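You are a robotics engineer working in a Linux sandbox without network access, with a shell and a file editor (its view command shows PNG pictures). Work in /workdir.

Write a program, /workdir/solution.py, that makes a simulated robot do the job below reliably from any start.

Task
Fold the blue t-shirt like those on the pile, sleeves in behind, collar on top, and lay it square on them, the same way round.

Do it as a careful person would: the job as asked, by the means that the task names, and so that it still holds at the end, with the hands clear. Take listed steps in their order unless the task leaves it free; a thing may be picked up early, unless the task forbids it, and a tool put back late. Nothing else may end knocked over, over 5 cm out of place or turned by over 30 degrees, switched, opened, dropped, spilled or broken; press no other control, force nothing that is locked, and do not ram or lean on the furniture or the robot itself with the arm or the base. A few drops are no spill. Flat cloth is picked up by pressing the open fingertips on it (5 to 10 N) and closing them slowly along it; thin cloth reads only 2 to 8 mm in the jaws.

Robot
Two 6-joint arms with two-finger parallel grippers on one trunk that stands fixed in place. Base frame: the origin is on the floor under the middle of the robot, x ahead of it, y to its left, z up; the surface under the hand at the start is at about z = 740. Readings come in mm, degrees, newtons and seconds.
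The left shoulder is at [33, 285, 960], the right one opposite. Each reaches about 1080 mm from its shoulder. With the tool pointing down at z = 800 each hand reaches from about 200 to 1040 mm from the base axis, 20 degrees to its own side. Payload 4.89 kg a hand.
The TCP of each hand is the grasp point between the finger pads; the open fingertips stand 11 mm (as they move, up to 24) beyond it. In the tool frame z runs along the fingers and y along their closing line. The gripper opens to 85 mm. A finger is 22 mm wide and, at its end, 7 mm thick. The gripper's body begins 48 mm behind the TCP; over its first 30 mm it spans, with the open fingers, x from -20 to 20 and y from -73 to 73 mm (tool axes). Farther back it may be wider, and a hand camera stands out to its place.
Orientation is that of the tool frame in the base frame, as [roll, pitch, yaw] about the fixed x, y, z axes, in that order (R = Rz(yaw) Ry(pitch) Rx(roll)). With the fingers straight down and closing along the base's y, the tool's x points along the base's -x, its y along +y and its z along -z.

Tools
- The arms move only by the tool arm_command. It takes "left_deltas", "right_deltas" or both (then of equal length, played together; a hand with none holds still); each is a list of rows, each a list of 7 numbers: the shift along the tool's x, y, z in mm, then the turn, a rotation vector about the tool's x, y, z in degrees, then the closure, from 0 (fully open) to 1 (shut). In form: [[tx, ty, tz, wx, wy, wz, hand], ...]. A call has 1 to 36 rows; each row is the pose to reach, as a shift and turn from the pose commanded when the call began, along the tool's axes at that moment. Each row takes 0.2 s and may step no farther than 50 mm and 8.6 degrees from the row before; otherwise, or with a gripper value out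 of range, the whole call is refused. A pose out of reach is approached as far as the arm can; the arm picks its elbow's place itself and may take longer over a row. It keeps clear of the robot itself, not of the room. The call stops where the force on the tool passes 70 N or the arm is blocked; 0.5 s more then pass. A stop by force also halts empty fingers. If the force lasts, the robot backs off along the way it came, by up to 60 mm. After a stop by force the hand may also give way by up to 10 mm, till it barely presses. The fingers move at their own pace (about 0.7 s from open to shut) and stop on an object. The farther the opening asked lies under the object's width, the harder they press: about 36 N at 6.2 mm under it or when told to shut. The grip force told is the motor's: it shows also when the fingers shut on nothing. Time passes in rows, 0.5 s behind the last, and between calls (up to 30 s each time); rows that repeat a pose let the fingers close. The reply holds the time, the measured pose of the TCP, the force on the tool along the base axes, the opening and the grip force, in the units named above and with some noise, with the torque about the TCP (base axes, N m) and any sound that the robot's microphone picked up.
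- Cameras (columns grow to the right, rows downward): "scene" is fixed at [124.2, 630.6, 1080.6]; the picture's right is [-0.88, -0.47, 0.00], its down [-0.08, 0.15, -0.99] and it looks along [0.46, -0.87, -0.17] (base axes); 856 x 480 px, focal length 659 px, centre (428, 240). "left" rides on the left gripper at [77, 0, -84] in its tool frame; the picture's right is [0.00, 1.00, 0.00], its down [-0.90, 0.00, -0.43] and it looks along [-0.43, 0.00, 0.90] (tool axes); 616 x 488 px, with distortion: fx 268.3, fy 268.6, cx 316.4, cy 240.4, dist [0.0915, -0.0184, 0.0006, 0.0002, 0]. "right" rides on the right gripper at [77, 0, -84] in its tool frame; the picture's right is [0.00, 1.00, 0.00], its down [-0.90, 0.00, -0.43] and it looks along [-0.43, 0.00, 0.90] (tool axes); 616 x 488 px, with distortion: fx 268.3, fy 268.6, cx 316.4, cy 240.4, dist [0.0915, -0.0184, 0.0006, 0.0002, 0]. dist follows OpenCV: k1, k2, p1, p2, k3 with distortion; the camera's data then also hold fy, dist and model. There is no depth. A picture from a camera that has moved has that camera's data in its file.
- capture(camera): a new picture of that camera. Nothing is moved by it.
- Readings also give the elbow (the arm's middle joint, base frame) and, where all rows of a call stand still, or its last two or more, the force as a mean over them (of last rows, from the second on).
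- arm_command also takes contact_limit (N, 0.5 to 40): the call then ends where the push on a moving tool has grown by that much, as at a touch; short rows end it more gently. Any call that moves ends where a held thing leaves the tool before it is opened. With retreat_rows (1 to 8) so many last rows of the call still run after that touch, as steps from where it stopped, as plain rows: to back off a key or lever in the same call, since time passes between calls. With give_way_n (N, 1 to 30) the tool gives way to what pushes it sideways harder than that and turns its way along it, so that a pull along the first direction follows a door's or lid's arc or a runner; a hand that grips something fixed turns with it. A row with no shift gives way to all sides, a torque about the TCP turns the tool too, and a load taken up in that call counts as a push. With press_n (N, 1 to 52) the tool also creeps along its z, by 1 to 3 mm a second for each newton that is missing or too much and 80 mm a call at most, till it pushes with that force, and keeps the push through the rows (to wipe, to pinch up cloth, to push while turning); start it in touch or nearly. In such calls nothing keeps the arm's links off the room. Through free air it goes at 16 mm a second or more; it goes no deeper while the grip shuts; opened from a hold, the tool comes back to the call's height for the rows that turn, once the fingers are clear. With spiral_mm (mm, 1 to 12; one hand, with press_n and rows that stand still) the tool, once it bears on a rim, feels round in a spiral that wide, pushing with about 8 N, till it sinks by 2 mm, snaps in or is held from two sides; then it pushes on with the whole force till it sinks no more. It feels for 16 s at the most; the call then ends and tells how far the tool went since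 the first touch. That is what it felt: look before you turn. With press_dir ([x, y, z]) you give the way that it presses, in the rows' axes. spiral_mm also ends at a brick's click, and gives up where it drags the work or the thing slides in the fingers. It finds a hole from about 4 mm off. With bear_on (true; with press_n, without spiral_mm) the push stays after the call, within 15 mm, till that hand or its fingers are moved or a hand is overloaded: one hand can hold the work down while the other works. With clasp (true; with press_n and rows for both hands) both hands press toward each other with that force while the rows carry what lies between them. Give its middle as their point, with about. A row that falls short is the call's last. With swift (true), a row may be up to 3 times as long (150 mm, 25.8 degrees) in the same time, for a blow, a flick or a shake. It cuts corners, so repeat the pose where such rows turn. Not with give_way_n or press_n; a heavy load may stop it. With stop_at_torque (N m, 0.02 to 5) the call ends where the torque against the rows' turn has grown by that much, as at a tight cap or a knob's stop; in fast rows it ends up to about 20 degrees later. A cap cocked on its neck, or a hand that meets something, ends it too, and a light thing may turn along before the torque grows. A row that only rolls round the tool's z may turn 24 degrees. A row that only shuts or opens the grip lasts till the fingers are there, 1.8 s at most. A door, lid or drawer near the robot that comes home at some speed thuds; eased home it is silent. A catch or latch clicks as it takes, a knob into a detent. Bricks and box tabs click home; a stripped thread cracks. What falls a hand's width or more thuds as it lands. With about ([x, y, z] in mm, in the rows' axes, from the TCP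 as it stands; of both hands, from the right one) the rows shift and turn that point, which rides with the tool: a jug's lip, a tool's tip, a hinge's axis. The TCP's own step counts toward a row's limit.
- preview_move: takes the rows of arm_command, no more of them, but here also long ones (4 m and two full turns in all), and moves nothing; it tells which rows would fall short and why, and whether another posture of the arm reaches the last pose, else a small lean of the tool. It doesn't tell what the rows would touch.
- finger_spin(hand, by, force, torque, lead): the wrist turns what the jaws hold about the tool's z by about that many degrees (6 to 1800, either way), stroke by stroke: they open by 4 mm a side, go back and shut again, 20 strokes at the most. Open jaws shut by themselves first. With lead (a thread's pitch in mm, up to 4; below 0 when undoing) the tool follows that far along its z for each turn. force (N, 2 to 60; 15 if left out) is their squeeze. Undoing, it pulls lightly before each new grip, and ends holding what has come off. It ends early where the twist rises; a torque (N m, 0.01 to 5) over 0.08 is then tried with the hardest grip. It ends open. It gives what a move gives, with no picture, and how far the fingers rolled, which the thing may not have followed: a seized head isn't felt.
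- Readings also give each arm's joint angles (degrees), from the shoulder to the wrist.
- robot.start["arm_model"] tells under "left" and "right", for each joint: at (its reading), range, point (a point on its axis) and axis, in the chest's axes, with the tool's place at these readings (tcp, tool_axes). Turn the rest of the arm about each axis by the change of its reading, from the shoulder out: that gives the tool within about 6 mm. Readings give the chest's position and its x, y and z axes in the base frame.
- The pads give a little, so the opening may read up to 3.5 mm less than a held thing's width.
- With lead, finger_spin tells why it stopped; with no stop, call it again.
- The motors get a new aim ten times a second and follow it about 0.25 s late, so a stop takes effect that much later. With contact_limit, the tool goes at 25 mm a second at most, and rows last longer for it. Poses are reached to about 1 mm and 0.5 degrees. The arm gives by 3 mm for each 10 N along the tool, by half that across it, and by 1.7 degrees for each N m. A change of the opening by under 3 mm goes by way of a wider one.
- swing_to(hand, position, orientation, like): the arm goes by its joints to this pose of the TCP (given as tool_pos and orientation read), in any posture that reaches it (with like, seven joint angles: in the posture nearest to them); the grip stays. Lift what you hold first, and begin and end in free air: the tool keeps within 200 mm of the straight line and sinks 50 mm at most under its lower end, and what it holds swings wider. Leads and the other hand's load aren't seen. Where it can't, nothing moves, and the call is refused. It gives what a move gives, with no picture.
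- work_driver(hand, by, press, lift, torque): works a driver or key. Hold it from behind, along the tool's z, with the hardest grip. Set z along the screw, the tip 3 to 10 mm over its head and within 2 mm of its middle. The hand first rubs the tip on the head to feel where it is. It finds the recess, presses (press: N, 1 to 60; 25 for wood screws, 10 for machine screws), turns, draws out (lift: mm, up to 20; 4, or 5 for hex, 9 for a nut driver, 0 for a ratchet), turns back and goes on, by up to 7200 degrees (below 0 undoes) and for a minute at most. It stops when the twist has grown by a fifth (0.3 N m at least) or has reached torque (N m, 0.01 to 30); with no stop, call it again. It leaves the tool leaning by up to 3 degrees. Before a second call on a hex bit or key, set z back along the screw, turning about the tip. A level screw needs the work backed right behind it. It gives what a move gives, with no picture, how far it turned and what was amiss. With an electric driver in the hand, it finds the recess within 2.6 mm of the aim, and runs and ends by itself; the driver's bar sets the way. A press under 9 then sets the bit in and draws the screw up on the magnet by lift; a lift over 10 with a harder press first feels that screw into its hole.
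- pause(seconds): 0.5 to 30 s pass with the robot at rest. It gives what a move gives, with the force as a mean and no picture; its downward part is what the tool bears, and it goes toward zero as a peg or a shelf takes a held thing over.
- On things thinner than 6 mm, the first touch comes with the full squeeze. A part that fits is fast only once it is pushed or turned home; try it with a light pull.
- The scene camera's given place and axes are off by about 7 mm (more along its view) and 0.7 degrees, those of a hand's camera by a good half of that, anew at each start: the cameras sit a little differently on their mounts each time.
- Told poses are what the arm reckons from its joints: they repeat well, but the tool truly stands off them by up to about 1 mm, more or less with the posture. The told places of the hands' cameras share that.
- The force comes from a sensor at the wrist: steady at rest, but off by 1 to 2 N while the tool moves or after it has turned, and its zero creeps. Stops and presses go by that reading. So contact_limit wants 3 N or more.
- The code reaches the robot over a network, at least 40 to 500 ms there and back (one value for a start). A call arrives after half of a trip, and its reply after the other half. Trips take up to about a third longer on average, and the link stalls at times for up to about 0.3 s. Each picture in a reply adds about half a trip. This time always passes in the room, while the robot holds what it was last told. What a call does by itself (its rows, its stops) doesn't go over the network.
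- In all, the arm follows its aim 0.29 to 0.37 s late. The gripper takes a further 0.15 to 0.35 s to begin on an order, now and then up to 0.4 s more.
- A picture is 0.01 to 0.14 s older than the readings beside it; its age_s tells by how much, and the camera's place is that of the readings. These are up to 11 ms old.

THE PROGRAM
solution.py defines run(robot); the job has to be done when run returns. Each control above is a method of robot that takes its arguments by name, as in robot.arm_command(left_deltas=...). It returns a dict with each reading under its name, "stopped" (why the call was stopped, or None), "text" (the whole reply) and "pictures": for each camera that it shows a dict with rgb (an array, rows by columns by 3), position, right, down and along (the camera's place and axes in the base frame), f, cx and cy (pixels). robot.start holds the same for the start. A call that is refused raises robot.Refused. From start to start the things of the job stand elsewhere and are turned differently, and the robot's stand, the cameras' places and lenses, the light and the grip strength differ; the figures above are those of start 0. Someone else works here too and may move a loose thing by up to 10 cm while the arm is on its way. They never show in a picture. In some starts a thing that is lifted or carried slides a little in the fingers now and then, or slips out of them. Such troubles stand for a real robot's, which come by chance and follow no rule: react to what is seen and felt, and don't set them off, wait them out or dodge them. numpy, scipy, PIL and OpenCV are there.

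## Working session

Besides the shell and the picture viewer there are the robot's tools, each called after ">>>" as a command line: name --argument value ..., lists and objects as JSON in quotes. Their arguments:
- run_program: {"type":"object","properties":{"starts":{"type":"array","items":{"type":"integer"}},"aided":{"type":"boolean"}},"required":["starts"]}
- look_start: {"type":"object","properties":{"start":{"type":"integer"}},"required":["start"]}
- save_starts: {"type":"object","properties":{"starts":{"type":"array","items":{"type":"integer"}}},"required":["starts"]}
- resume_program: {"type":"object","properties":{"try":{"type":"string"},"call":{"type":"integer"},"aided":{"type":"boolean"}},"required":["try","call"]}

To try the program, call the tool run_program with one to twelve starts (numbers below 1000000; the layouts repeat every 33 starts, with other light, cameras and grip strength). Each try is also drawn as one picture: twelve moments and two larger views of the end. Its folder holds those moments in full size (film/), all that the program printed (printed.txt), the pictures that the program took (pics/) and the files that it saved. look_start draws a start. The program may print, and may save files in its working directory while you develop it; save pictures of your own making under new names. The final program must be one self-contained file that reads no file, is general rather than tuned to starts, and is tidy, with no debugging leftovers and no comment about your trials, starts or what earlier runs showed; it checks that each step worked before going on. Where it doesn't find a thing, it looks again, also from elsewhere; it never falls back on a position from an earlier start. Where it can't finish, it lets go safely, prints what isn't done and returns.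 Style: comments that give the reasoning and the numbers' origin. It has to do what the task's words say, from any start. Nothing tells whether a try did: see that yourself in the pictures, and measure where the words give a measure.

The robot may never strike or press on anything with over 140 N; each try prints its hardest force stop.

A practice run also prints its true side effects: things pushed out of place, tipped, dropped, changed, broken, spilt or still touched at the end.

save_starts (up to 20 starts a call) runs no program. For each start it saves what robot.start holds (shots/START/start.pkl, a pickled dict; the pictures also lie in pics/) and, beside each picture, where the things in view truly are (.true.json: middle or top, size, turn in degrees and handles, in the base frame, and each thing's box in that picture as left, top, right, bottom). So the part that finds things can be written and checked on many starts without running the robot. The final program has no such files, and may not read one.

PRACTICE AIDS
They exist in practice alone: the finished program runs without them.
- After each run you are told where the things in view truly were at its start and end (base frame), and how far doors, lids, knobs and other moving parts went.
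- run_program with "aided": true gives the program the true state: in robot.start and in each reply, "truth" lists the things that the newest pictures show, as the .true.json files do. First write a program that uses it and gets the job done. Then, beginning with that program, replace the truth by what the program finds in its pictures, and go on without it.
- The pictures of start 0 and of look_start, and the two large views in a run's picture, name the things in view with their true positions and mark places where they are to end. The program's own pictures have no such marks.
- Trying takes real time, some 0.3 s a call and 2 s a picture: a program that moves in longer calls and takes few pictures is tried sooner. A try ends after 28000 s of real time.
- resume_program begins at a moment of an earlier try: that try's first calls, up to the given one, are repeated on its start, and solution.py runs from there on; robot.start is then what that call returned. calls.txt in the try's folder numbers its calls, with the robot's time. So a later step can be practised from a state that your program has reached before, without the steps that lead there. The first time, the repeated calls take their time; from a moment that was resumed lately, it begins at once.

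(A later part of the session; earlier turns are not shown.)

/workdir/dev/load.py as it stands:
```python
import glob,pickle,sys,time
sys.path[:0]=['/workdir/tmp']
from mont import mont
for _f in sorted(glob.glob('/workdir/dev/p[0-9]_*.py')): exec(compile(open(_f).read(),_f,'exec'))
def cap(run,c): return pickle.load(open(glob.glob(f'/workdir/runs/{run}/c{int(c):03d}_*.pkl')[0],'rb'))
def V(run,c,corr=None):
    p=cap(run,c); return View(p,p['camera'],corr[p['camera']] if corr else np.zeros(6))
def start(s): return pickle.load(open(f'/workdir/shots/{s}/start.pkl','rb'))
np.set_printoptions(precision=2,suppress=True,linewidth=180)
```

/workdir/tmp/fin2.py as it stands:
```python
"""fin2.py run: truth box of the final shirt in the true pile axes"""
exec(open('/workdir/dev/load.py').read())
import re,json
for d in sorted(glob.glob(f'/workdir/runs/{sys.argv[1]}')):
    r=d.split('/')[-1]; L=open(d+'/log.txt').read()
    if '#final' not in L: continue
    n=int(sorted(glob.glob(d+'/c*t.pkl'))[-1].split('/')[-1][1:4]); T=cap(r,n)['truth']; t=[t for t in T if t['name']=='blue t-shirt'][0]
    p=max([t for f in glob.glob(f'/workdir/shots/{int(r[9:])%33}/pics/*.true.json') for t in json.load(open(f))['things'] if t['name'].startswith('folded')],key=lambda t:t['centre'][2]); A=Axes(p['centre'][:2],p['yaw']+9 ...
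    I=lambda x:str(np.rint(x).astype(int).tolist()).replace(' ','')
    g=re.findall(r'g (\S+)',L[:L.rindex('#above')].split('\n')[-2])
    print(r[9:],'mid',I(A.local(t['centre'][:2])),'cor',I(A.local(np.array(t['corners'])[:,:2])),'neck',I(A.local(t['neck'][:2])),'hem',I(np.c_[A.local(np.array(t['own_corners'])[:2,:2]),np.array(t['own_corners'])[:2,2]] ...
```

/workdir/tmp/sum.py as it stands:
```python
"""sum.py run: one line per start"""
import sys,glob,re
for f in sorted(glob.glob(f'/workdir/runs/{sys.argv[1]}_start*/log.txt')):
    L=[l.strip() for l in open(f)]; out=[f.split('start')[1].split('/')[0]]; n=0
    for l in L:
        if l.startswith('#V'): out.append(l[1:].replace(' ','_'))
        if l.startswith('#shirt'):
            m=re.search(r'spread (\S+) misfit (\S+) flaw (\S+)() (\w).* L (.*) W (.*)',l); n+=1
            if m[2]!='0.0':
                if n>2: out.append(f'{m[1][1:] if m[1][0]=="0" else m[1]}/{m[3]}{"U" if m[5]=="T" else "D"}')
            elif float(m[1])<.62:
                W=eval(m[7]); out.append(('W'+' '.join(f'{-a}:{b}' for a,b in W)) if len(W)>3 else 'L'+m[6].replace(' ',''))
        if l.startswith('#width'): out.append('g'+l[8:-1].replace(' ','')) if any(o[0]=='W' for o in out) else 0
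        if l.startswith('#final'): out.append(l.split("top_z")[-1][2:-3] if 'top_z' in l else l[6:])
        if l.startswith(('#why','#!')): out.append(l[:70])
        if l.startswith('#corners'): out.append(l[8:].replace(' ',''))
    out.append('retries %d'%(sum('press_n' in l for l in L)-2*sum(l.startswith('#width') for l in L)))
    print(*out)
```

```bash
cd /workdir/dev; sed -n 205,245p p7_job.py; cat p6_hold.py
```

```text
                hold = Hold(self.body, *side_lay(self.body, axes, corners, place, side, *manner), from_here=from_here)
                best = min(best, (hold.cost + drawback, hold), key=itemgetter(0))
        return best

    # ---- handling

    def go(self, route, until=None):
        if not self.body.play(route, until):
            raise Setback(f"a move fell short ({self.body.now['stopped'] or 'out of reach'})")

    def take(self, hold):
        body = self.body
        if hold.cost >= body.IMPOSSIBLE:
            raise Setback("the cloth is out of reach")
        body.opening = {h: hold.opening for h in HANDS}
        self.go(hold.route, "over")
        # The force sensors' zero creeps by up to 10 N, and a press goes by their reading.
        idle = self.robot.pause(seconds=0.5)
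        self.taken_at = {h: body.pose(h) for h in HANDS}
        self.go(hold.route, "down")
        for h, shift, pinch in hold.pinches:
            self.pinch(h, shift, pinch, idle[h + "_force"][2])

    def pinch(self, hand, shift, pinch, idle_force):
        """Press the fingertips on and shut them slowly; after a miss, try deeper and harder."""
        body = self.body
        down = body.pose(hand)
        for tries, force in enumerate((7.0, 9.0, 10.0, 10.0)):
            if tries:
                again = down + tries * np.r_[6 * unit(shift) - 0.7 * UP, 0, 0, 0]
                raised = np.r_[30 * UP, 0, 0, 0]
                body.opening[hand] = pinch.opening
                body.command({hand: [body.pose(hand) + raised] * 2 + [again + raised] * 3 + [again + raised / 3, again]})
            # With the zero too far off no press can be asked for; the fingers' own lengthening then gives 7 N.
            press = dict(press_n=max(force + idle_force, 1.0), press_dir=(-body.frame(hand)[2]).tolist())
            body.grip({hand: 0.0}, 6, {hand: shift}, **(press if force + idle_force > 0 else {}))
            if body.now[hand + "_gripper_width"] > (max(pinch.layers - (tries > 0), min(pinch.layers, 2)) - 0.7) * LAYER:
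                return
        raise Setback("the cloth could not be pinched")

    def check_held(self):
# ------------------------ Ways to handle the cloth

OPENING = 44.0      # jaws before a pinch: the inner finger INSET inside the edge, the outer one clear of it
INSET = 28.0
LAYER = 0.8         # what one layer of this cloth adds to the jaws' reading
DRAG = 50.0         # laid cloth is pulled this much farther, which smooths it
GRIP_U = 60.0       # two hands side by side, leaning apart, can pinch this far off the middle
PIN = 32.0          # a pinch this deep in the packet's fold holds its flaps too
LEVEL = 16.0        # the line from cuff to hem corner runs at this angle to the shirt's length
SCOOP = 10.0        # tilt of the jaws at an edge 8 mm thick
ON_FLAP = np.array([(60, 70), (45, 390)])       # where fingertips press to slide a shirt with one side folded in,
ON_STRIP = np.array([(0, 60), (0, 395)])        # and one with both
REACH = 1085.0      # from the shoulder, with the hand in line with the arm and 20 mm to spare

# The inner finger comes down on `point` and stays there, so that the garment is not dragged; the
# outer one slides in from the bearing `outward`, which may be varied within `turns` to gain reach.
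# Tilting the jaws by `scoop` keeps the outer finger on the table beside a thick edge. A good
# pinch holds at least so many `layers`.
Pinch = namedtuple("Pinch", "point outward turns scoop layers opening", defaults=(0.0, 2, OPENING))
# Where both hands' fingertips go next, at one height or each at its own.
Leg = namedtuple("Leg", "points height kind speed name", defaults=("low", 150.0, None))


def corner_drop(pose):
    """A leaning fingertip, 22 mm wide, comes down with its corner."""
    return 11 * np.sin(np.radians(np.linalg.norm(pose[4:])))


def askew(way, pinch):
    """The cost of a turned pinch: it gathers more cloth, which puts a fold 1 mm off for every 3 degrees."""
    return ((way - pinch.outward) / 14) ** 2


class Hold:
    """The planned route on which two hands pinch the cloth, carry it along legs and rise again."""

    def __init__(self, body, pinches, legs, level=0.0, stiff=False, from_here=True):
        self.opening = pinches[0].opening
        self.forward = unit(np.mean(legs[-1].points, 0) - np.mean(legs[-2].points, 0))
        legs = legs + [Leg(legs[-1].points + 25 * self.forward, legs[-1].height + 70)]
        held = np.array([pinch.point for pinch in pinches])
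        rough = awkwardness(body, [(held, 0)] + [leg[:2] for leg in legs])

        def planned(k, ways):
            hands, ways = HANDS[::1 - 2 * k], np.array(ways)
            stops = self.stops(hands, held, ways, legs, level)
            for stop, (h, way, pinch) in product(stops[:2], zip(hands, ways, pinches)):
                stop.poses[h][4:] = -pinch.scoop * heading(way)
            shifts = [np.r_[-self.opening / 2 * heading(way), 0] for way in ways]
            stops[1].slides = dict(zip(hands, shifts))
            cost, route = body.plan(stops, from_here)
            cost += 2 * rough[k] + sum(map(askew, ways, pinches))
            return cost, route, stops, list(zip(hands, shifts, pinches)), k

        best = (np.inf,)
        for k in np.argsort(rough):
            if rough[k] < min(rough) + (3 if best[0] < body.IMPOSSIBLE else 8):
                ways = [self.easiest_way(body, h, pinch) for h, pinch in zip(HANDS[::1 - 2 * k], pinches)]
                best = min(best, planned(k, ways), key=itemgetter(0))
        if 1 <= best[0] / body.IMPOSSIBLE < 6:     # what suits each hand alone may not suit both
            fans = [pinch.outward + np.linspace(*pinch.turns, 3) for pinch in pinches]
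            best = min(best, *(planned(best[-1], ways) for ways in product(*fans)), key=itemgetter(0))
        self.cost, self.route, stops, self.pinches, _ = best
        if stiff and self.cost < body.IMPOSSIBLE:
            cost, route = body.plan(self.untwisted(stops, self.route), from_here)
            self.route = route if cost < body.IMPOSSIBLE else self.route
        for stop, poses in self.route:
            for pose in poses.values():
                pose[2] += corner_drop(pose) * (stop.name in ("down", "laid"))

    @staticmethod
    def easiest_way(body, hand, pinch):
        """A pinching hand can lean only across its closing line, so far away that line must turn."""
        def cost(way):
            tip = at(pinch.point + pinch.opening / 2 * heading(way), 0)
            poses = [np.r_[tip, body.unwound(hand, tip, way + turn), 0, 0] for turn in (90, -90)]
            return askew(way, pinch) + 2 * min(body.choices(hand, Stop(None, "pinch"), pose)[0][0] for pose in poses)

        return min(pinch.outward + np.arange(min(pinch.turns), max(pinch.turns) + 1, 12), key=cost)

    def stops(self, hands, held, ways, legs, level):
        """Both hands turn with the line between them, and never the way round that crosses the arms."""
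        sides = np.array([1, -1] if hands == HANDS else [-1, 1])

        def stop(points, height, turn, *rest):
            places = zip(hands, points, height + np.zeros(2), ways + 90 + turn)
            return Stop({h: np.r_[at(p, z), yaw, 0, 0] for h, p, z, yaw in places}, *rest)

        def state(points, height):
            line = sides @ points
            return np.r_[np.mean(points, 0), 90 + wrap(bearing(line) - 90), np.linalg.norm(line), height + np.zeros(2)]

        jaws = held + self.opening / 2 * heading(ways)
        stops = [stop(jaws, level + 90, 0, "pinch", 230.0, "over"),
                 stop(jaws, level + 3 - tip_shortfall(self.opening), 0, "pinch", 120.0, "down")]
        first = before = state(held, level)
        for leg in legs:
            after = state(leg.points, leg.height)
            for step in np.linspace(before, after, int(abs(after[2] - before[2]) // 22) + 2)[1:]:
                points = step[:2] + np.outer(sides, heading(step[2])) * step[3] / 2
                stops.append(stop(points, step[4:], step[2] - first[2], leg.kind, leg.speed))
            stops[-1].name, before = leg.name, after
        return stops

    def width(self):
        left, right = (self.route[-1][1][h][:3] for h in HANDS)
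        return np.linalg.norm(left - right)

    def narrow(self, body, width, until=None):
        """Bring the hands to no more than this far apart, up to the waypoint of that name; there
        they must have room to part again."""
        stops = [Stop(poses, stop.kind, stop.speed, stop.name) for stop, poses in self.route]
        for stop in stops:
            line = stop.poses["left"][:3] - stop.poses["right"][:3]
            step = unit(line) * max(np.linalg.norm(line) - width, 0) / 2
            steps = dict(zip(HANDS, (-step, step)))
            for h, pose in stop.poses.items():
                out = pose[:3] + steps[h] - body.arms[h].base
                pose[:3] = body.arms[h].base + unit(out) * min(np.linalg.norm(out), REACH + 12)
            if until and stop.name == until:
                stop.slides = {h: -steps[h] for h in stop.poses}
                break
        cost, route = body.plan(stops, flips=(0,))
        self.route = route if cost < body.IMPOSSIBLE else self.route

    @staticmethod
    def untwisted(stops, route):
        """A thick packet would be wrung if the hands pitched while they hold it, so they wish for
        the pitch that the hardest waypoint needs from the pinch on."""
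        for h in HANDS:
            pitch = max((poses[h][4:] @ heading(poses[h][3]) for stop, poses in route if stop.poses), key=abs)
            for stop, poses in route:
                if stop.poses:
                    stop.poses[h][4:] += pitch * heading(poses[h][3])
        return stops


def awkwardness(body, path):
    """A quick guess at what a hold costs, for each way of sharing it between the hands. `path`
    lists (pair of points, height); the pairs may be whole arrays of candidates."""
    bases = np.array([body.arms[h].base[:2] for h in HANDS])
    costs = [0.0, 0.0]
    for k, order in enumerate((1, -1)):
        for points, height in path:
            points = points[..., ::order, :]
            # Upright hands reach 920 mm and leaning ones 1060, less above the shoulders.
            far = np.linalg.norm(points - bases, axis=-1) + 0.15 * np.maximum(height - 220, 0)
            reach = np.maximum([(far - 860) / 100, (far - 1020) / 15, (380 - points[..., 0]) / 70], 0)
            uncrossed = cross(unit(points - bases), unit(points[..., :1, :] - points[..., 1:, :])).max(-1)
            costs[k] = costs[k] + ((reach ** 2).sum((0, -1)) + (np.maximum(0.8 - uncrossed, 0) / 0.3) ** 2) / len(path)
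    return costs


def laying(body, pinches, ends, way, hang, peel=None):
    """Lift cloth until it hangs free, `hang` below each hand, and draw it down along `way`. The
    hands go DRAG farther than they sink, so that what already lies on the table is pulled smooth.
    A hand that cannot reach back so far begins later, but still behind its part of the cloth.
    Spread cloth is lifted by way of `peel`, over itself: dragged along, it would fold together."""
    held, hang = np.array([pinch.point for pinch in pinches]), hang + np.zeros(2)
    start = ends - (hang[:, None] + DRAG) * way
    bases = np.array([arm.base for arm in body.arms.values()]) - TABLE * UP
    bases = min((bases, bases[::-1]), key=lambda pair: np.linalg.norm(start - pair[:, :2], axis=1).max())
    latest = DRAG - 15 + hang.max() - hang

    def beyond(points, height):
        return np.hypot(np.linalg.norm(points - bases[:, :2], axis=-1), height - bases[:, 2]) > REACH

    def aloft(gone, height, name=None):
        points = start + np.linspace(gone, np.maximum(gone, latest), 20)[..., None] * way
        return Leg(points[np.minimum(beyond(points, height).sum(0), 19), [0, 1]], height, "free", 230.0, name)

    lift = [Leg(held, 100, speed=200.0)]
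    if peel is not None:
        part = next((k for k in (1.0, 0.8, 0.6) if not beyond(held + k * peel, 0.7 * hang).any()), 0.4)
        lift = [Leg(held + 50 * unit(peel), 75, speed=200.0), Leg(held + part * peel, 0.7 * hang, "free", 230.0)]
    return pinches, lift + [aloft(0 * hang, hang + 20, "hung"), aloft(25 + 0 * hang, hang - 15),
                            aloft(25 + (hang - 80) / 4, hang - 15 - (hang - 70) / 4),
                            Leg(ends - (70 + 0.7 * DRAG) * way, 55, speed=230.0), Leg(ends, 8, speed=120.0, name="laid")]


def cuff_pinch(axes, corner, turns):
    side = np.sign(corner[0])
    return Pinch(axes.world(corner + [-side * INSET, 4]), bearing(side * axes.u), side * np.array(turns))


def side_points(side):
    """Where a hold by cuff and hem corner sits, in the flat shirt's axes."""
    return np.array([CUFF - [12, 3], HEM - 10]) * [side, 1]


def side_lay(body, axes, corners, place, side, slant, peel, lift=np.inf):
    """Take the shirt by the two corners of a side, lift it whole or by `lift`, and lay these corners at the
    given side of `place`, coming `slant` degrees from the collar's end. What the pinches gather up brings
    the shirt 15 mm after the hands."""
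    cuff, out = cuff_pinch(axes, corners[0], (-72, 36)), np.sign(corners[0, 0]) * axes.u
    diagonal = unit(out + axes.v)
    hem = Pinch(axes.world(corners[1]) - INSET * diagonal, bearing(diagonal), (-48, 60))
    held, up = side_points(1), heading(slant)
    hang = np.minimum((held - CUFF * [-1, 1]) @ up - 10, lift)
    return laying(body, [cuff, hem], place.world((held - 15 * up) * [side, 1]), up @ [side * place.u, place.v],
                  hang, -0.5 * hang.max() * up @ [out, axes.v] if peel else None)


def turning(starts, ends, drop):
    """Turn an edge over. The hands go straight up to above the fold and straight down again, so that
    the cloth always hangs slack from them and what lies on the table is not pulled along."""
    way = np.linalg.norm(ends - starts, axis=1)
    return [Leg(starts + part * (ends - starts), part * drop + rise * way, name=name) for part, rise, name in
            ((0.15, 0.2, None), (0.42, 0.42, None), (0.58, 0.42, None), (0.85, 0.17, None), (1.0, 0.0, "laid"))]


def fold_line(v, width):
    """How far from the middle a side is folded. The fold runs narrower toward the hem, so that the
    lower half later hides behind the upper."""
    return width / 2 - np.interp(v, (CUFF[1], HEM[1]), (1, 13))


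def side_fold(axes, corners, width):
    """Sleeve and hem corner go in together; the bend itself takes up about 12 mm. Neither outer
    finger may come from the other hand's side: it would gather up the cloth between the hands."""
    side = np.sign(corners[0, 0])
    pinches = [cuff_pinch(axes, corners[0], (-36, 24)),
               Pinch(axes.world(corners[1] - [side * INSET, 18]), bearing(side * axes.u), (0, 36 * side))]
    # Ripples in the hem come out as it is lifted, so its way is that of a smooth shirt's corner.
    starts = np.array([abs(axes.local(pinches[0].point)), HEM - (INSET + 4, 22)])
    ends = np.column_stack([2 * fold_line(starts[:, 1], width) + 12 - starts[:, 0], starts[:, 1] + [5, -5]])
    return pinches, turning(axes.world(starts * [side, 1]), axes.world(ends * [side, 1]), 12)


def near_side(axes):
    """The side of a flat shirt that lies toward the robot."""
    return 1 if axes.u @ axes.world((0, HEM[1] / 2)) < 0 else -1


def sliding(axes, place, points):
    """Shut fingertips, pressed on folded cloth at these points, draw the shirt to another place:
    it slips more easily on the table than under them."""
    presses = [Pinch(p, bearing(p) + 90, (-48, 48), layers=0, opening=0.0) for p in axes.world(points)]
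    return presses, [Leg(axes.world(points), 4, "pinch"), Leg(place.world(points), 4, "pinch", 90.0, "laid")], 4.0, True


def hem_fold(axes, hem_points, length):
    """The hem goes up behind the shoulders. The thick bend takes up about 20 mm."""
    starts = hem_points - [0, INSET]
    ends = np.column_stack([starts[:, 0], 2 * length - starts[:, 1] + 20])
    starts, ends = axes.world(starts), axes.world(ends)
    return [Pinch(p, bearing(axes.v), (-36, 36), SCOOP, 3) for p in starts], turning(starts, ends, 20), 2.0


def stacking(axes, length, pile, short=0.0):
    """Hang the packet up by its fold, which pins all flaps, set its collar on the pile's collar
    and lower it toward the pile's fold: that turns it face up. `axes` start at its collar."""
    held = axes.world(mirrored(GRIP_U, length - PIN))
    hang = length + 26 - PIN
    over_pile = lambda v: pile.axes.world(mirrored(-GRIP_U, v + short - length / 2))
    legs = [Leg(held - 0.3 * hang * axes.v, 0.68 * hang),
            Leg(held - 0.8 * hang * axes.v, hang + 20),
            Leg(held - 0.8 * hang * axes.v, hang + pile.height + 40, name="hung"),
            Leg(over_pile(-4), hang + pile.height + 40, speed=180.0, name="above"),
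            Leg(over_pile(-4), hang + pile.height, speed=100.0),
            Leg(over_pile(0.53 * hang), 0.62 * hang + pile.height, speed=120.0),
            Leg(over_pile(hang - 16), pile.height + 19, speed=120.0, name="laid")]
    return [Pinch(p, bearing(axes.v), (-24, 24), SCOOP, 6, PIN + 12) for p in held], legs, 5.0, True
```

```bash
cd /workdir/tmp; python3 sum.py 036 2>&1 | cut -c1-260 | head -150; python3 fin2.py '036*'
```

```text
499 V_32.0 1.004/28D 1.014/23D .977/32D 1.018/13D W86:95 85:96 85:97 85:96 83:90 g0.0,0.0 W85:96 85:96 85:97 87:96 87:91 g3.2,3.2 L[224,226,224] g8.0,7.6 #! faults []  841 [[38,-38],[-47,-35],[43,-32],[-51,-26]][1,-109] retries 0
500 V_40.0 1.005/15D W90:97 91:97 87:94 90:92 80:87 g0.0,0.0 W88:96 91:97 88:94 92:94 82:89 g2.8,2.8 L[218,219,219] g8.4,7.6 #! faults []  846 [[35,-31],[-38,-27],[22,-28],[-26,-32]][1,-110] retries 0
501 V_32.0 1.014/18D W93:95 92:96 93:94 90:90 76:76 g0.0,0.0 W94:95 93:97 94:97 91:93 85:77 g3.6,2.8 L[220,220,216] g7.2,7.6 #! faults []  840 [[45,-49],[-46,-48],[28,-32],[-38,-19]][3,-109] retries 0
502 V_40.0 .986/15D .989/24D .997/19D 1.016/14D W88:93 85:96 80:97 78:95 66:90 g0.0,0.0 W91:94 87:99 80:99 79:97 65:90 g3.6,2.0 L[224,227,229] g7.2,7.5 #! faults []  843 [[52,-57],[-43,-26],[48,-3],[-23,-19]][10,-109] retries 0
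503 V_32.0 1.005/14D W88:99 88:100 86:99 82:92 78:84 g0.0,0.0 W86:98 85:99 86:98 86:93 85:85 g3.6,4.1 L[219,220,221] g6.9,6.4 #! faults []  840 [[46,-58],[-36,-47],[40,-35],[-42,-24]][1,-107] retries 0
504 V_40.0 .983/23D 1.003/25D .972/27U .935/63D .937/27D .991/17D #! the shirt will not lie flat within reach retries 0
508 V_40.0 1.003/14D W90:97 90:93 91:83 93:66 82:64 #! a side did not fold in straight retries 0
509 V_32.0 .883/42D .947/48D .927/32D .993/20U .999/12D W91:98 92:100 93:101 92:103 89:104 #! a side did not fold in straight retries 0
512 V_40.0 .697/178D 1.007/10D W83:98 85:97 84:95 87:82 82:75 g0.0,0.0 W82:95 83:98 83:95 89:85 86:76 g2.9,7.9 L[214,217,216] g7.7,7.7 #! faults []  846 [[31,-43],[-21,-57],[37,-5],[-15,-21]][-4,-113] retries 0
519 V_32.0 1.002/12D W86:94 86:98 88:98 89:97 89:92 g0.0,0.0 W87:94 86:98 88:99 89:97 90:92 g3.2,3.2 L[218,218,217] g6.8,6.5 #! faults []  843 [[73,-43],[-107,-37],[22,-24],[-35,-17]][-2,-112] retries 0
520 V_40.0 .875/71D 1.004/11D W95:94 95:95 93:95 87:94 81:88 g0.0,0.0 W93:93 94:95 92:97 88:97 82:89 g6.8,3.5 L[222,225,220] g8.5,8.5 #! faults []  844 [[25,-44],[-64,-43],[38,-10],[-29,-30]][-7,-108] retries 0
525 V_32.0 .934/43D .901/42D .990/17D W97:96 97:93 96:93 91:88 79:76 g0.0,0.0 W97:95 96:94 95:94 92:89 92:79 g7.2,3.6 L[215,221,222] g7.2,6.8 #! faults []  836 [[95,-60],[-52,-56],[36,-27],[-29,-30]][-5,-108] retries 0
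499 mid [-4,22] cor [[-90,109],[-95,-101],[87,-98],[84,116]] neck [1,-107] hem [[37,-36,807],[-47,-33,811]] 841 6.8 7.2 [-2,8] ang 0.1 [188,234] h 94 2060 [1,23]
500 mid [-1,28] cor [[-79,112],[-104,-91],[87,-86],[84,110]] neck [2,-108] hem [[35,-29,809],[-38,-25,804]] 846 7.6 6.8 [-2,7] ang -0.6 [196,235] h 91 1774 [-1,32]
501 mid [0,20] cor [[90,111],[-83,116],[-91,-101],[92,-94]] neck [5,-108] hem [[46,-47,809],[-45,-46,808]] 840 6.8 6.4 [0,6] ang 0.4 [191,228] h 94 1853 [2,26]
502 mid [-2,24] cor [[77,105],[-104,110],[-73,-106],[95,-94]] neck [8,-108] hem [[50,-56,805],[-45,-25,818]] 843 6.4 7.2 [0,8] ang 3.2 [177,233] h 94 1745 [3,25]
503 mid [-1,18] cor [[-89,110],[-93,-92],[89,-89],[88,109]] neck [1,-105] hem [[45,-56,808],[-38,-46,809]] 840 6.4 6.0 [1,8] ang 1.5 [191,226] h 94 1916 [3,26]
512 mid [1,19] cor [[-89,99],[-89,-104],[87,-103],[87,108]] neck [-2,-111] hem [[32,-41,809],[-20,-56,808]] 846 7.3 7.3 [2,1] ang 0.4 [181,226] h 91 1597 [7,33]
519 mid [-4,23] cor [[86,114],[-94,115],[-96,-95],[84,-98]] neck [-2,-111] hem [[73,-42,806],[-108,-37,797]] 843 5.5 6.5 [-1,7] ang -0.5 [200,238] h 88 1926 [0,31]
520 mid [-5,22] cor [[-90,112],[-96,-91],[77,-96],[85,115]] neck [-7,-106] hem [[24,-42,809],[-65,-42,808]] 844 7.5 7.5 [-2,7] ang -1.9 [192,232] h 91 2031 [-2,24]
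525 mid [1,17] cor [[89,109],[-94,110],[-90,-103],[102,-82]] neck [-6,-105] hem [[94,-58,801],[-53,-53,814]] 836 5.9 6.8 [5,7] ang 1.4 [195,231] h 91 1937 [-2,26]
```

```bash
cd /workdir/tmp; cat seq.py; for s in 504 508 509; do echo == $s; grep -v '^$' ../runs/036_start$s/printed.txt | cut -c1-330 | tail -32; done
```

```text
"""seq.py out px cols picks run_startN...: the looks of runs in the shirt's own axes (picks: python slice/indices or f for the final view)"""
exec(open('/workdir/dev/load.py').read())
import json,os
px,cols=int(sys.argv[2]),int(sys.argv[3]); picks=sys.argv[4].split(',')
class Q:
    def __init__(s,A,c,half): t=np.linspace(-half,half,px); s.c,s.half=np.array(c),half; s.xy=A.world(np.stack(np.meshgrid(-t+c[0],t+c[1]),-1))
    def px(s,uv): return np.rint(((np.array(uv)-s.c)*[-1,1]/s.half+1)/2*(px-1)).astype('i4')
ims=[];L=[]
for r in sys.argv[5:]:
    d=f'/workdir/runs/{r}/'; corr=pickle.load(open(d+'corr.pk','rb')); S=sorted(glob.glob(d+'s[0-9]*.pk')); n=int(r.split('start')[1]); tag=''.join(l[2:].strip() for l in open(d+'log.txt') if l.startswith('#V'))
    for k in picks:
        try:
            if k=='s':
                im=pickle.load(open(sorted(glob.glob(d+'c*scene.pkl'))[-1],'rb')); v=View(im,'scene'); t=max([t for f in glob.glob(f'/workdir/shots/{n%33}/pics/*.true.json') for t in json.load(open(f))['things'] if t['name'].startswith('folded')],key=lambda t:t['centre'][2]); u,w=v.pixels(np.array(t['centre'],float)); h=int(170*659/np.linalg.norm(v.position-t['centre'])); im=cv2.resize(cv2.getRectSubPix(v.rgb,(2*h,2*h),(float(u),float(w))),(px,px))
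            elif k[0]=='f':
                t=max([t for f in glob.glob(f'/workdir/shots/{n%33}/pics/*.true.json') for t in json.load(open(f))['things'] if t['name'].startswith('folded')],key=lambda t:t['centre'][2])
                c=int(sorted(glob.glob(d+'c*t.pkl'))[-4+int(k[1:] or 0)].split('/')[-1][1:4]); q=Q(Axes(t['centre'][:2],t['yaw']+90),(0,0),170); im=V(r,c,corr).from_above(q,80)[0].copy()
                for g,col in((0,(255,0,0)),(15,(255,255,0))): cv2.polylines(im,[q.px(np.array([(1,1),(1,-1),(-1,-1),(-1,1)])*[94.5+g,114.5+g])],True,col,1)
            else:
                f=S[int(k)]; s=pickle.load(open(f,'rb')); c=int(f.split('/')[-1][1:4]); A=Axes(s['origin'],s['collar']); l=A.local(s['outline']); q=Q(A,(l.min(0)+l.max(0))/2,max(np.ptp(l,axis=0).max()/2+20,170)); im=V(r,c-1,corr).from_above(q,6)[0].copy()
                for u in(-92,0,92):
                    for v in range(0,420,15): cv2.circle(im,tuple(q.px((u,v))),0,(255,0,0))
                for v in(0,222,405):
                    for u in range(-150,150,15): cv2.circle(im,tuple(q.px((u,v))),0,(255,0,0))
            g=np.percentile(im[...,2],90); im=(np.clip(im/g,0,1.05)**2*228).astype('u1')
        except IndexError: im=np.zeros((px,px,3),'u1')
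        ims.append(im[...,::-1].copy()); L.append(f'{n} {tag}' if k==picks[0] else '')
cv2.imwrite(sys.argv[1],mont(ims,cols,1,L))
== 504
Setback: the shirt will not lie flat within reach.
== 508
Setback: a side did not fold in straight.
== 509
Setback: a side did not fold in straight.
```

```bash
cd /workdir/tmp; for s in 504 508 509; do echo == $s; grep '^#' ../runs/036_start$s/log.txt | grep -v '#wr\|#taut' | cut -c1-300 | tail -22; done; rm -f a.png; python3 seq.py a.png 380 4 -2,-1 036_start508 036_start509; mv a.png b.png;  python3 seq.py a.png 300 6 -4,-3,-2,-1,f,s 036_start519 036_start525 036_start502 036_start520
```

```text
== 504
#hold lay_by_side 7.9 ways r0,l0 [('down', [[536, -29, 740, 47, 0, 0], [774, 57, 741, 2, -4, 0]]), ('laid', [[913, 49, 750, -56, 7, -10], [951, -272, 750, -101, 12, -2]])]
#width [3.2, 3.2]
#lay B
#shirt 51 [729, -339] 261.1 spread 0.983 misfit 5.3 flaw 23 False L [428, 430, 431] W [[-167, 197], [-252, 226], [-211, 163], [-161, 161], [-160, 160]]
#hold spread 2.2 ways r0,l0 [('down', [[645, 94, 740, 36, 0, 0], [505, -177, 740, 81, 0, 0]]), ('laid', [[652, 104, 750, 35, -7, 10], [499, -181, 748, 80, 0, 0]])]
#width [2.4, 2.4]
#shirt 65 [700, -334] 257.7 spread 1.003 misfit 4.3 flaw 25 False L [435, 435, 436] W [[-192, 183], [-242, 245], [-162, 164], [-157, 157], [-156, 157]]
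#hold lay_by_side 4.9 ways r0,l12 [('down', [[641, 109, 743, 45, 9, 8], [487, -181, 740, 78, 0, 0]]), ('laid', [[913, 49, 750, 79, 12, -2], [951, -272, 750, 112, 11, 5]])]
#width [2.4, 2.8]
#lay A
#shirt 82 [714, -348] 261.4 spread 0.972 misfit 5.7 flaw 27 True L [414, 435, 439] W [[-175, 182], [-245, 246], [-199, 160], [-154, 153], [-149, 152]]
#hold lay_by_side 3.7 ways r0,l0 [('down', [[640, 75, 740, 36, 0, 0], [497, -190, 740, 81, 0, 0]]), ('laid', [[913, 49, 750, 71, 11, -4], [951, -272, 750, 116, 11, 5]])]
#width [2.8, 2.8]
#lay B
#shirt 96 [715, -334] 257.1 spread 0.935 misfit 8.1 flaw 63 False L [408, 421, 434] W [[-164, 175], [-248, 248], [-198, 161], [-141, 151], [-155, 143]]
#hold spread 2.2 ways r0,l0 [('down', [[637, 52, 740, 32, 0, 0], [507, -155, 740, 77, 0, 0]]), ('laid', [[646, 101, 750, 37, 10, 7], [498, -187, 748, 82, 0, 0]])]
#width [2.8, 2.4]
#shirt 110 [709, -330] 262.7 spread 0.937 misfit 7.0 flaw 27 False L [433, 425, 415] W [[-174, 166], [-242, 242], [-195, 194], [-150, 154], [-136, 149]]
#hold spread 5.8 ways r-12,l0 [('down', [[896, 55, 741, -52, 2, -3], [960, -236, 742, -109, 3, 8]]), ('laid', [[930, 52, 751, -58, 17, -4], [966, -269, 750, -115, 11, -5]])]
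#width [2.8, 2.8]
#shirt 127 [725, -336] 258.8 spread 0.991 misfit 4.0 flaw 17 False L [432, 435, 435] W [[-175, 186], [-247, 246], [-203, 164], [-156, 154], [-151, 148]]
#! the shirt will not lie flat within reach
== 508
#V 40.0
#pile [390, 146] 2.5 [185, 222] 58
#spot [653, -340] 250.0 cpu 17.0
#shirt 23 [292, -75] 158.8 spread 0.230 misfit 38.4 flaw 300 False L [78, 177, 203] W [[-45, 157], [-38, 160], [20, 158]]
#hold open_out 3.6 ways l0,r0 [('down', [[364, -63, 740, 16, 0, 0], [460, -300, 740, 31, 0, 0]]), ('laid', [[862, -126, 752, -36, 19, -14], [729, -357, 748, -20, 0, 0]])]
#width [2.8, 6.0]
#shirt 37 [887, -160] 0.9 spread 0.815 misfit 18.2 flaw 71 False L [428, 425, 421] W [[-93, 118], [-192, 172], [-195, 164], [-146, 150], [-136, 156]]
#hold lay_by_side 6.3 ways r0,l0 [('down', [[495, -15, 740, 46, 0, 0], [726, 20, 741, 1, -4, 0]]), ('laid', [[921, 7, 751, -55, 17, -3], [902, -316, 748, -100, 0, 0]])]
#width [2.8, 2.8]
#lay B
#shirt 54 [663, -341] 250.8 spread 1.003 misfit 4.2 flaw 14 False L [432, 433, 435] W [[-180, 196], [-246, 236], [-203, 161], [-156, 158], [-157, 156]]
#hold fold_side 0.9 ways r0,l0 [('down', [[660, 92, 740, -109, 0, 0], [472, -154, 740, 71, 0, 0]]), ('laid', [[749, 57, 752, -77, 0, 0], [723, -236, 752, 103, 0, 0]])]
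#width [2.8, 2.4]
#shirt 72 [664, -344] 251.7 spread 0.755 misfit 0.0 flaw 160 False L [420, 434, 434] W [[-90, 197], [-90, 232], [-92, 160], [-94, 158], [-81, 156]]
#hold fold_side 12.6 ways r0,l24 [('down', [[930, 8, 745, 96, 2, -24], [918, -326, 740, 72, 0, 0]]), ('laid', [[838, 25, 752, 67, 0, 0], [680, -242, 752, 43, 0, 0]])]
#width [2.8, 2.4]
#shirt 84 [666, -342] 252.4 spread 0.476 misfit 0.0 flaw 160 False L [419, 432, 426] W [[-90, 97], [-90, 93], [-91, 83], [-93, 66], [-82, 64]]
#! a side did not fold in straight
== 509
#shirt 51 [728, -409] 253.8 spread 0.883 misfit 11.9 flaw 42 False L [415, 418, 419] W [[-167, 147], [-240, 209], [-195, 161], [-150, 156], [-157, 151]]
#hold spread 3.5 ways r0,l0 [('down', [[695, 9, 740, 29, 0, 0], [539, -217, 740, 74, 0, 0]]), ('laid', [[707, 59, 748, 25, 0, 0], [509, -197, 748, 70, 0, 0]])]
#width [2.7, 2.7]
#shirt 68 [675, -388] 248.8 spread 0.947 misfit 7.1 flaw 48 False L [434, 431, 427] W [[-176, 154], [-239, 197], [-160, 161], [-153, 154], [-155, 158]]
#hold spread 18.3 ways r0,l12 [('down', [[956, -54, 745, -54, 16, -23], [922, -320, 740, 69, 0, 0]]), ('laid', [[972, -53, 755, -51, 32, -20], [944, -376, 748, 72, 0, 0]])]
#width [2.0, 3.5]
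#shirt 85 [705, -412] 246.9 spread 0.927 misfit 8.5 flaw 32 False L [412, 418, 424] W [[-165, 156], [-237, 215], [-172, 170], [-157, 155], [-156, 143]]
#hold lay_by_side 9.2 ways r0,l0 [('down', [[733, 22, 740, 22, 0, 0], [542, -203, 740, 67, 0, 0]]), ('laid', [[953, -34, 752, 58, 20, -13], [935, -357, 748, 103, 0, 0]])]
#width [2.3, 2.7]
#lay A
#shirt 102 [702, -404] 254.7 spread 0.993 misfit 4.9 flaw 20 True L [434, 434, 434] W [[-174, 175], [-249, 237], [-202, 158], [-159, 155], [-147, 158]]
#hold lay_by_side 7.4 ways r0,l0 [('down', [[688, 44, 740, 30, 0, 0], [500, -220, 740, 75, 0, 0]]), ('laid', [[953, -33, 752, 62, 21, -11], [935, -356, 748, 107, 0, 0]])]
#width [3.1, 2.7]
#lay B
#shirt 119 [696, -382] 250.4 spread 0.999 misfit 3.4 flaw 12 False L [436, 435, 432] W [[-175, 170], [-245, 240], [-204, 158], [-155, 159], [-159, 159]]
#hold fold_side 0.8 ways r0,l0 [('down', [[697, 64, 740, -110, 0, 0], [512, -188, 740, 70, 0, 0]]), ('laid', [[786, 16, 752, -79, 0, 0], [759, -270, 752, 101, 0, 0]])]
#width [2.3, 3.1]
#shirt 137 [696, -381] 250.7 spread 0.752 misfit 0.0 flaw 158 False L [434, 433, 431] W [[-91, 167], [-92, 238], [-93, 157], [-92, 159], [-90, 160]]
#hold fold_side 26.9 ways r0,l36 [('down', [[971, -31, 747, 107, 11, -38], [951, -353, 740, 71, 0, 0]]), ('laid', [[876, -15, 754, 79, 12, -2], [722, -267, 752, 43, 0, 0]])]
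#width [1.6, 2.3]
#shirt 149 [696, -381] 250.6 spread 0.556 misfit 0.0 flaw 158 False L [435, 435, 431] W [[-91, 98], [-92, 100], [-93, 101], [-92, 103], [-89, 104]]
#! a side did not fold in straight
```

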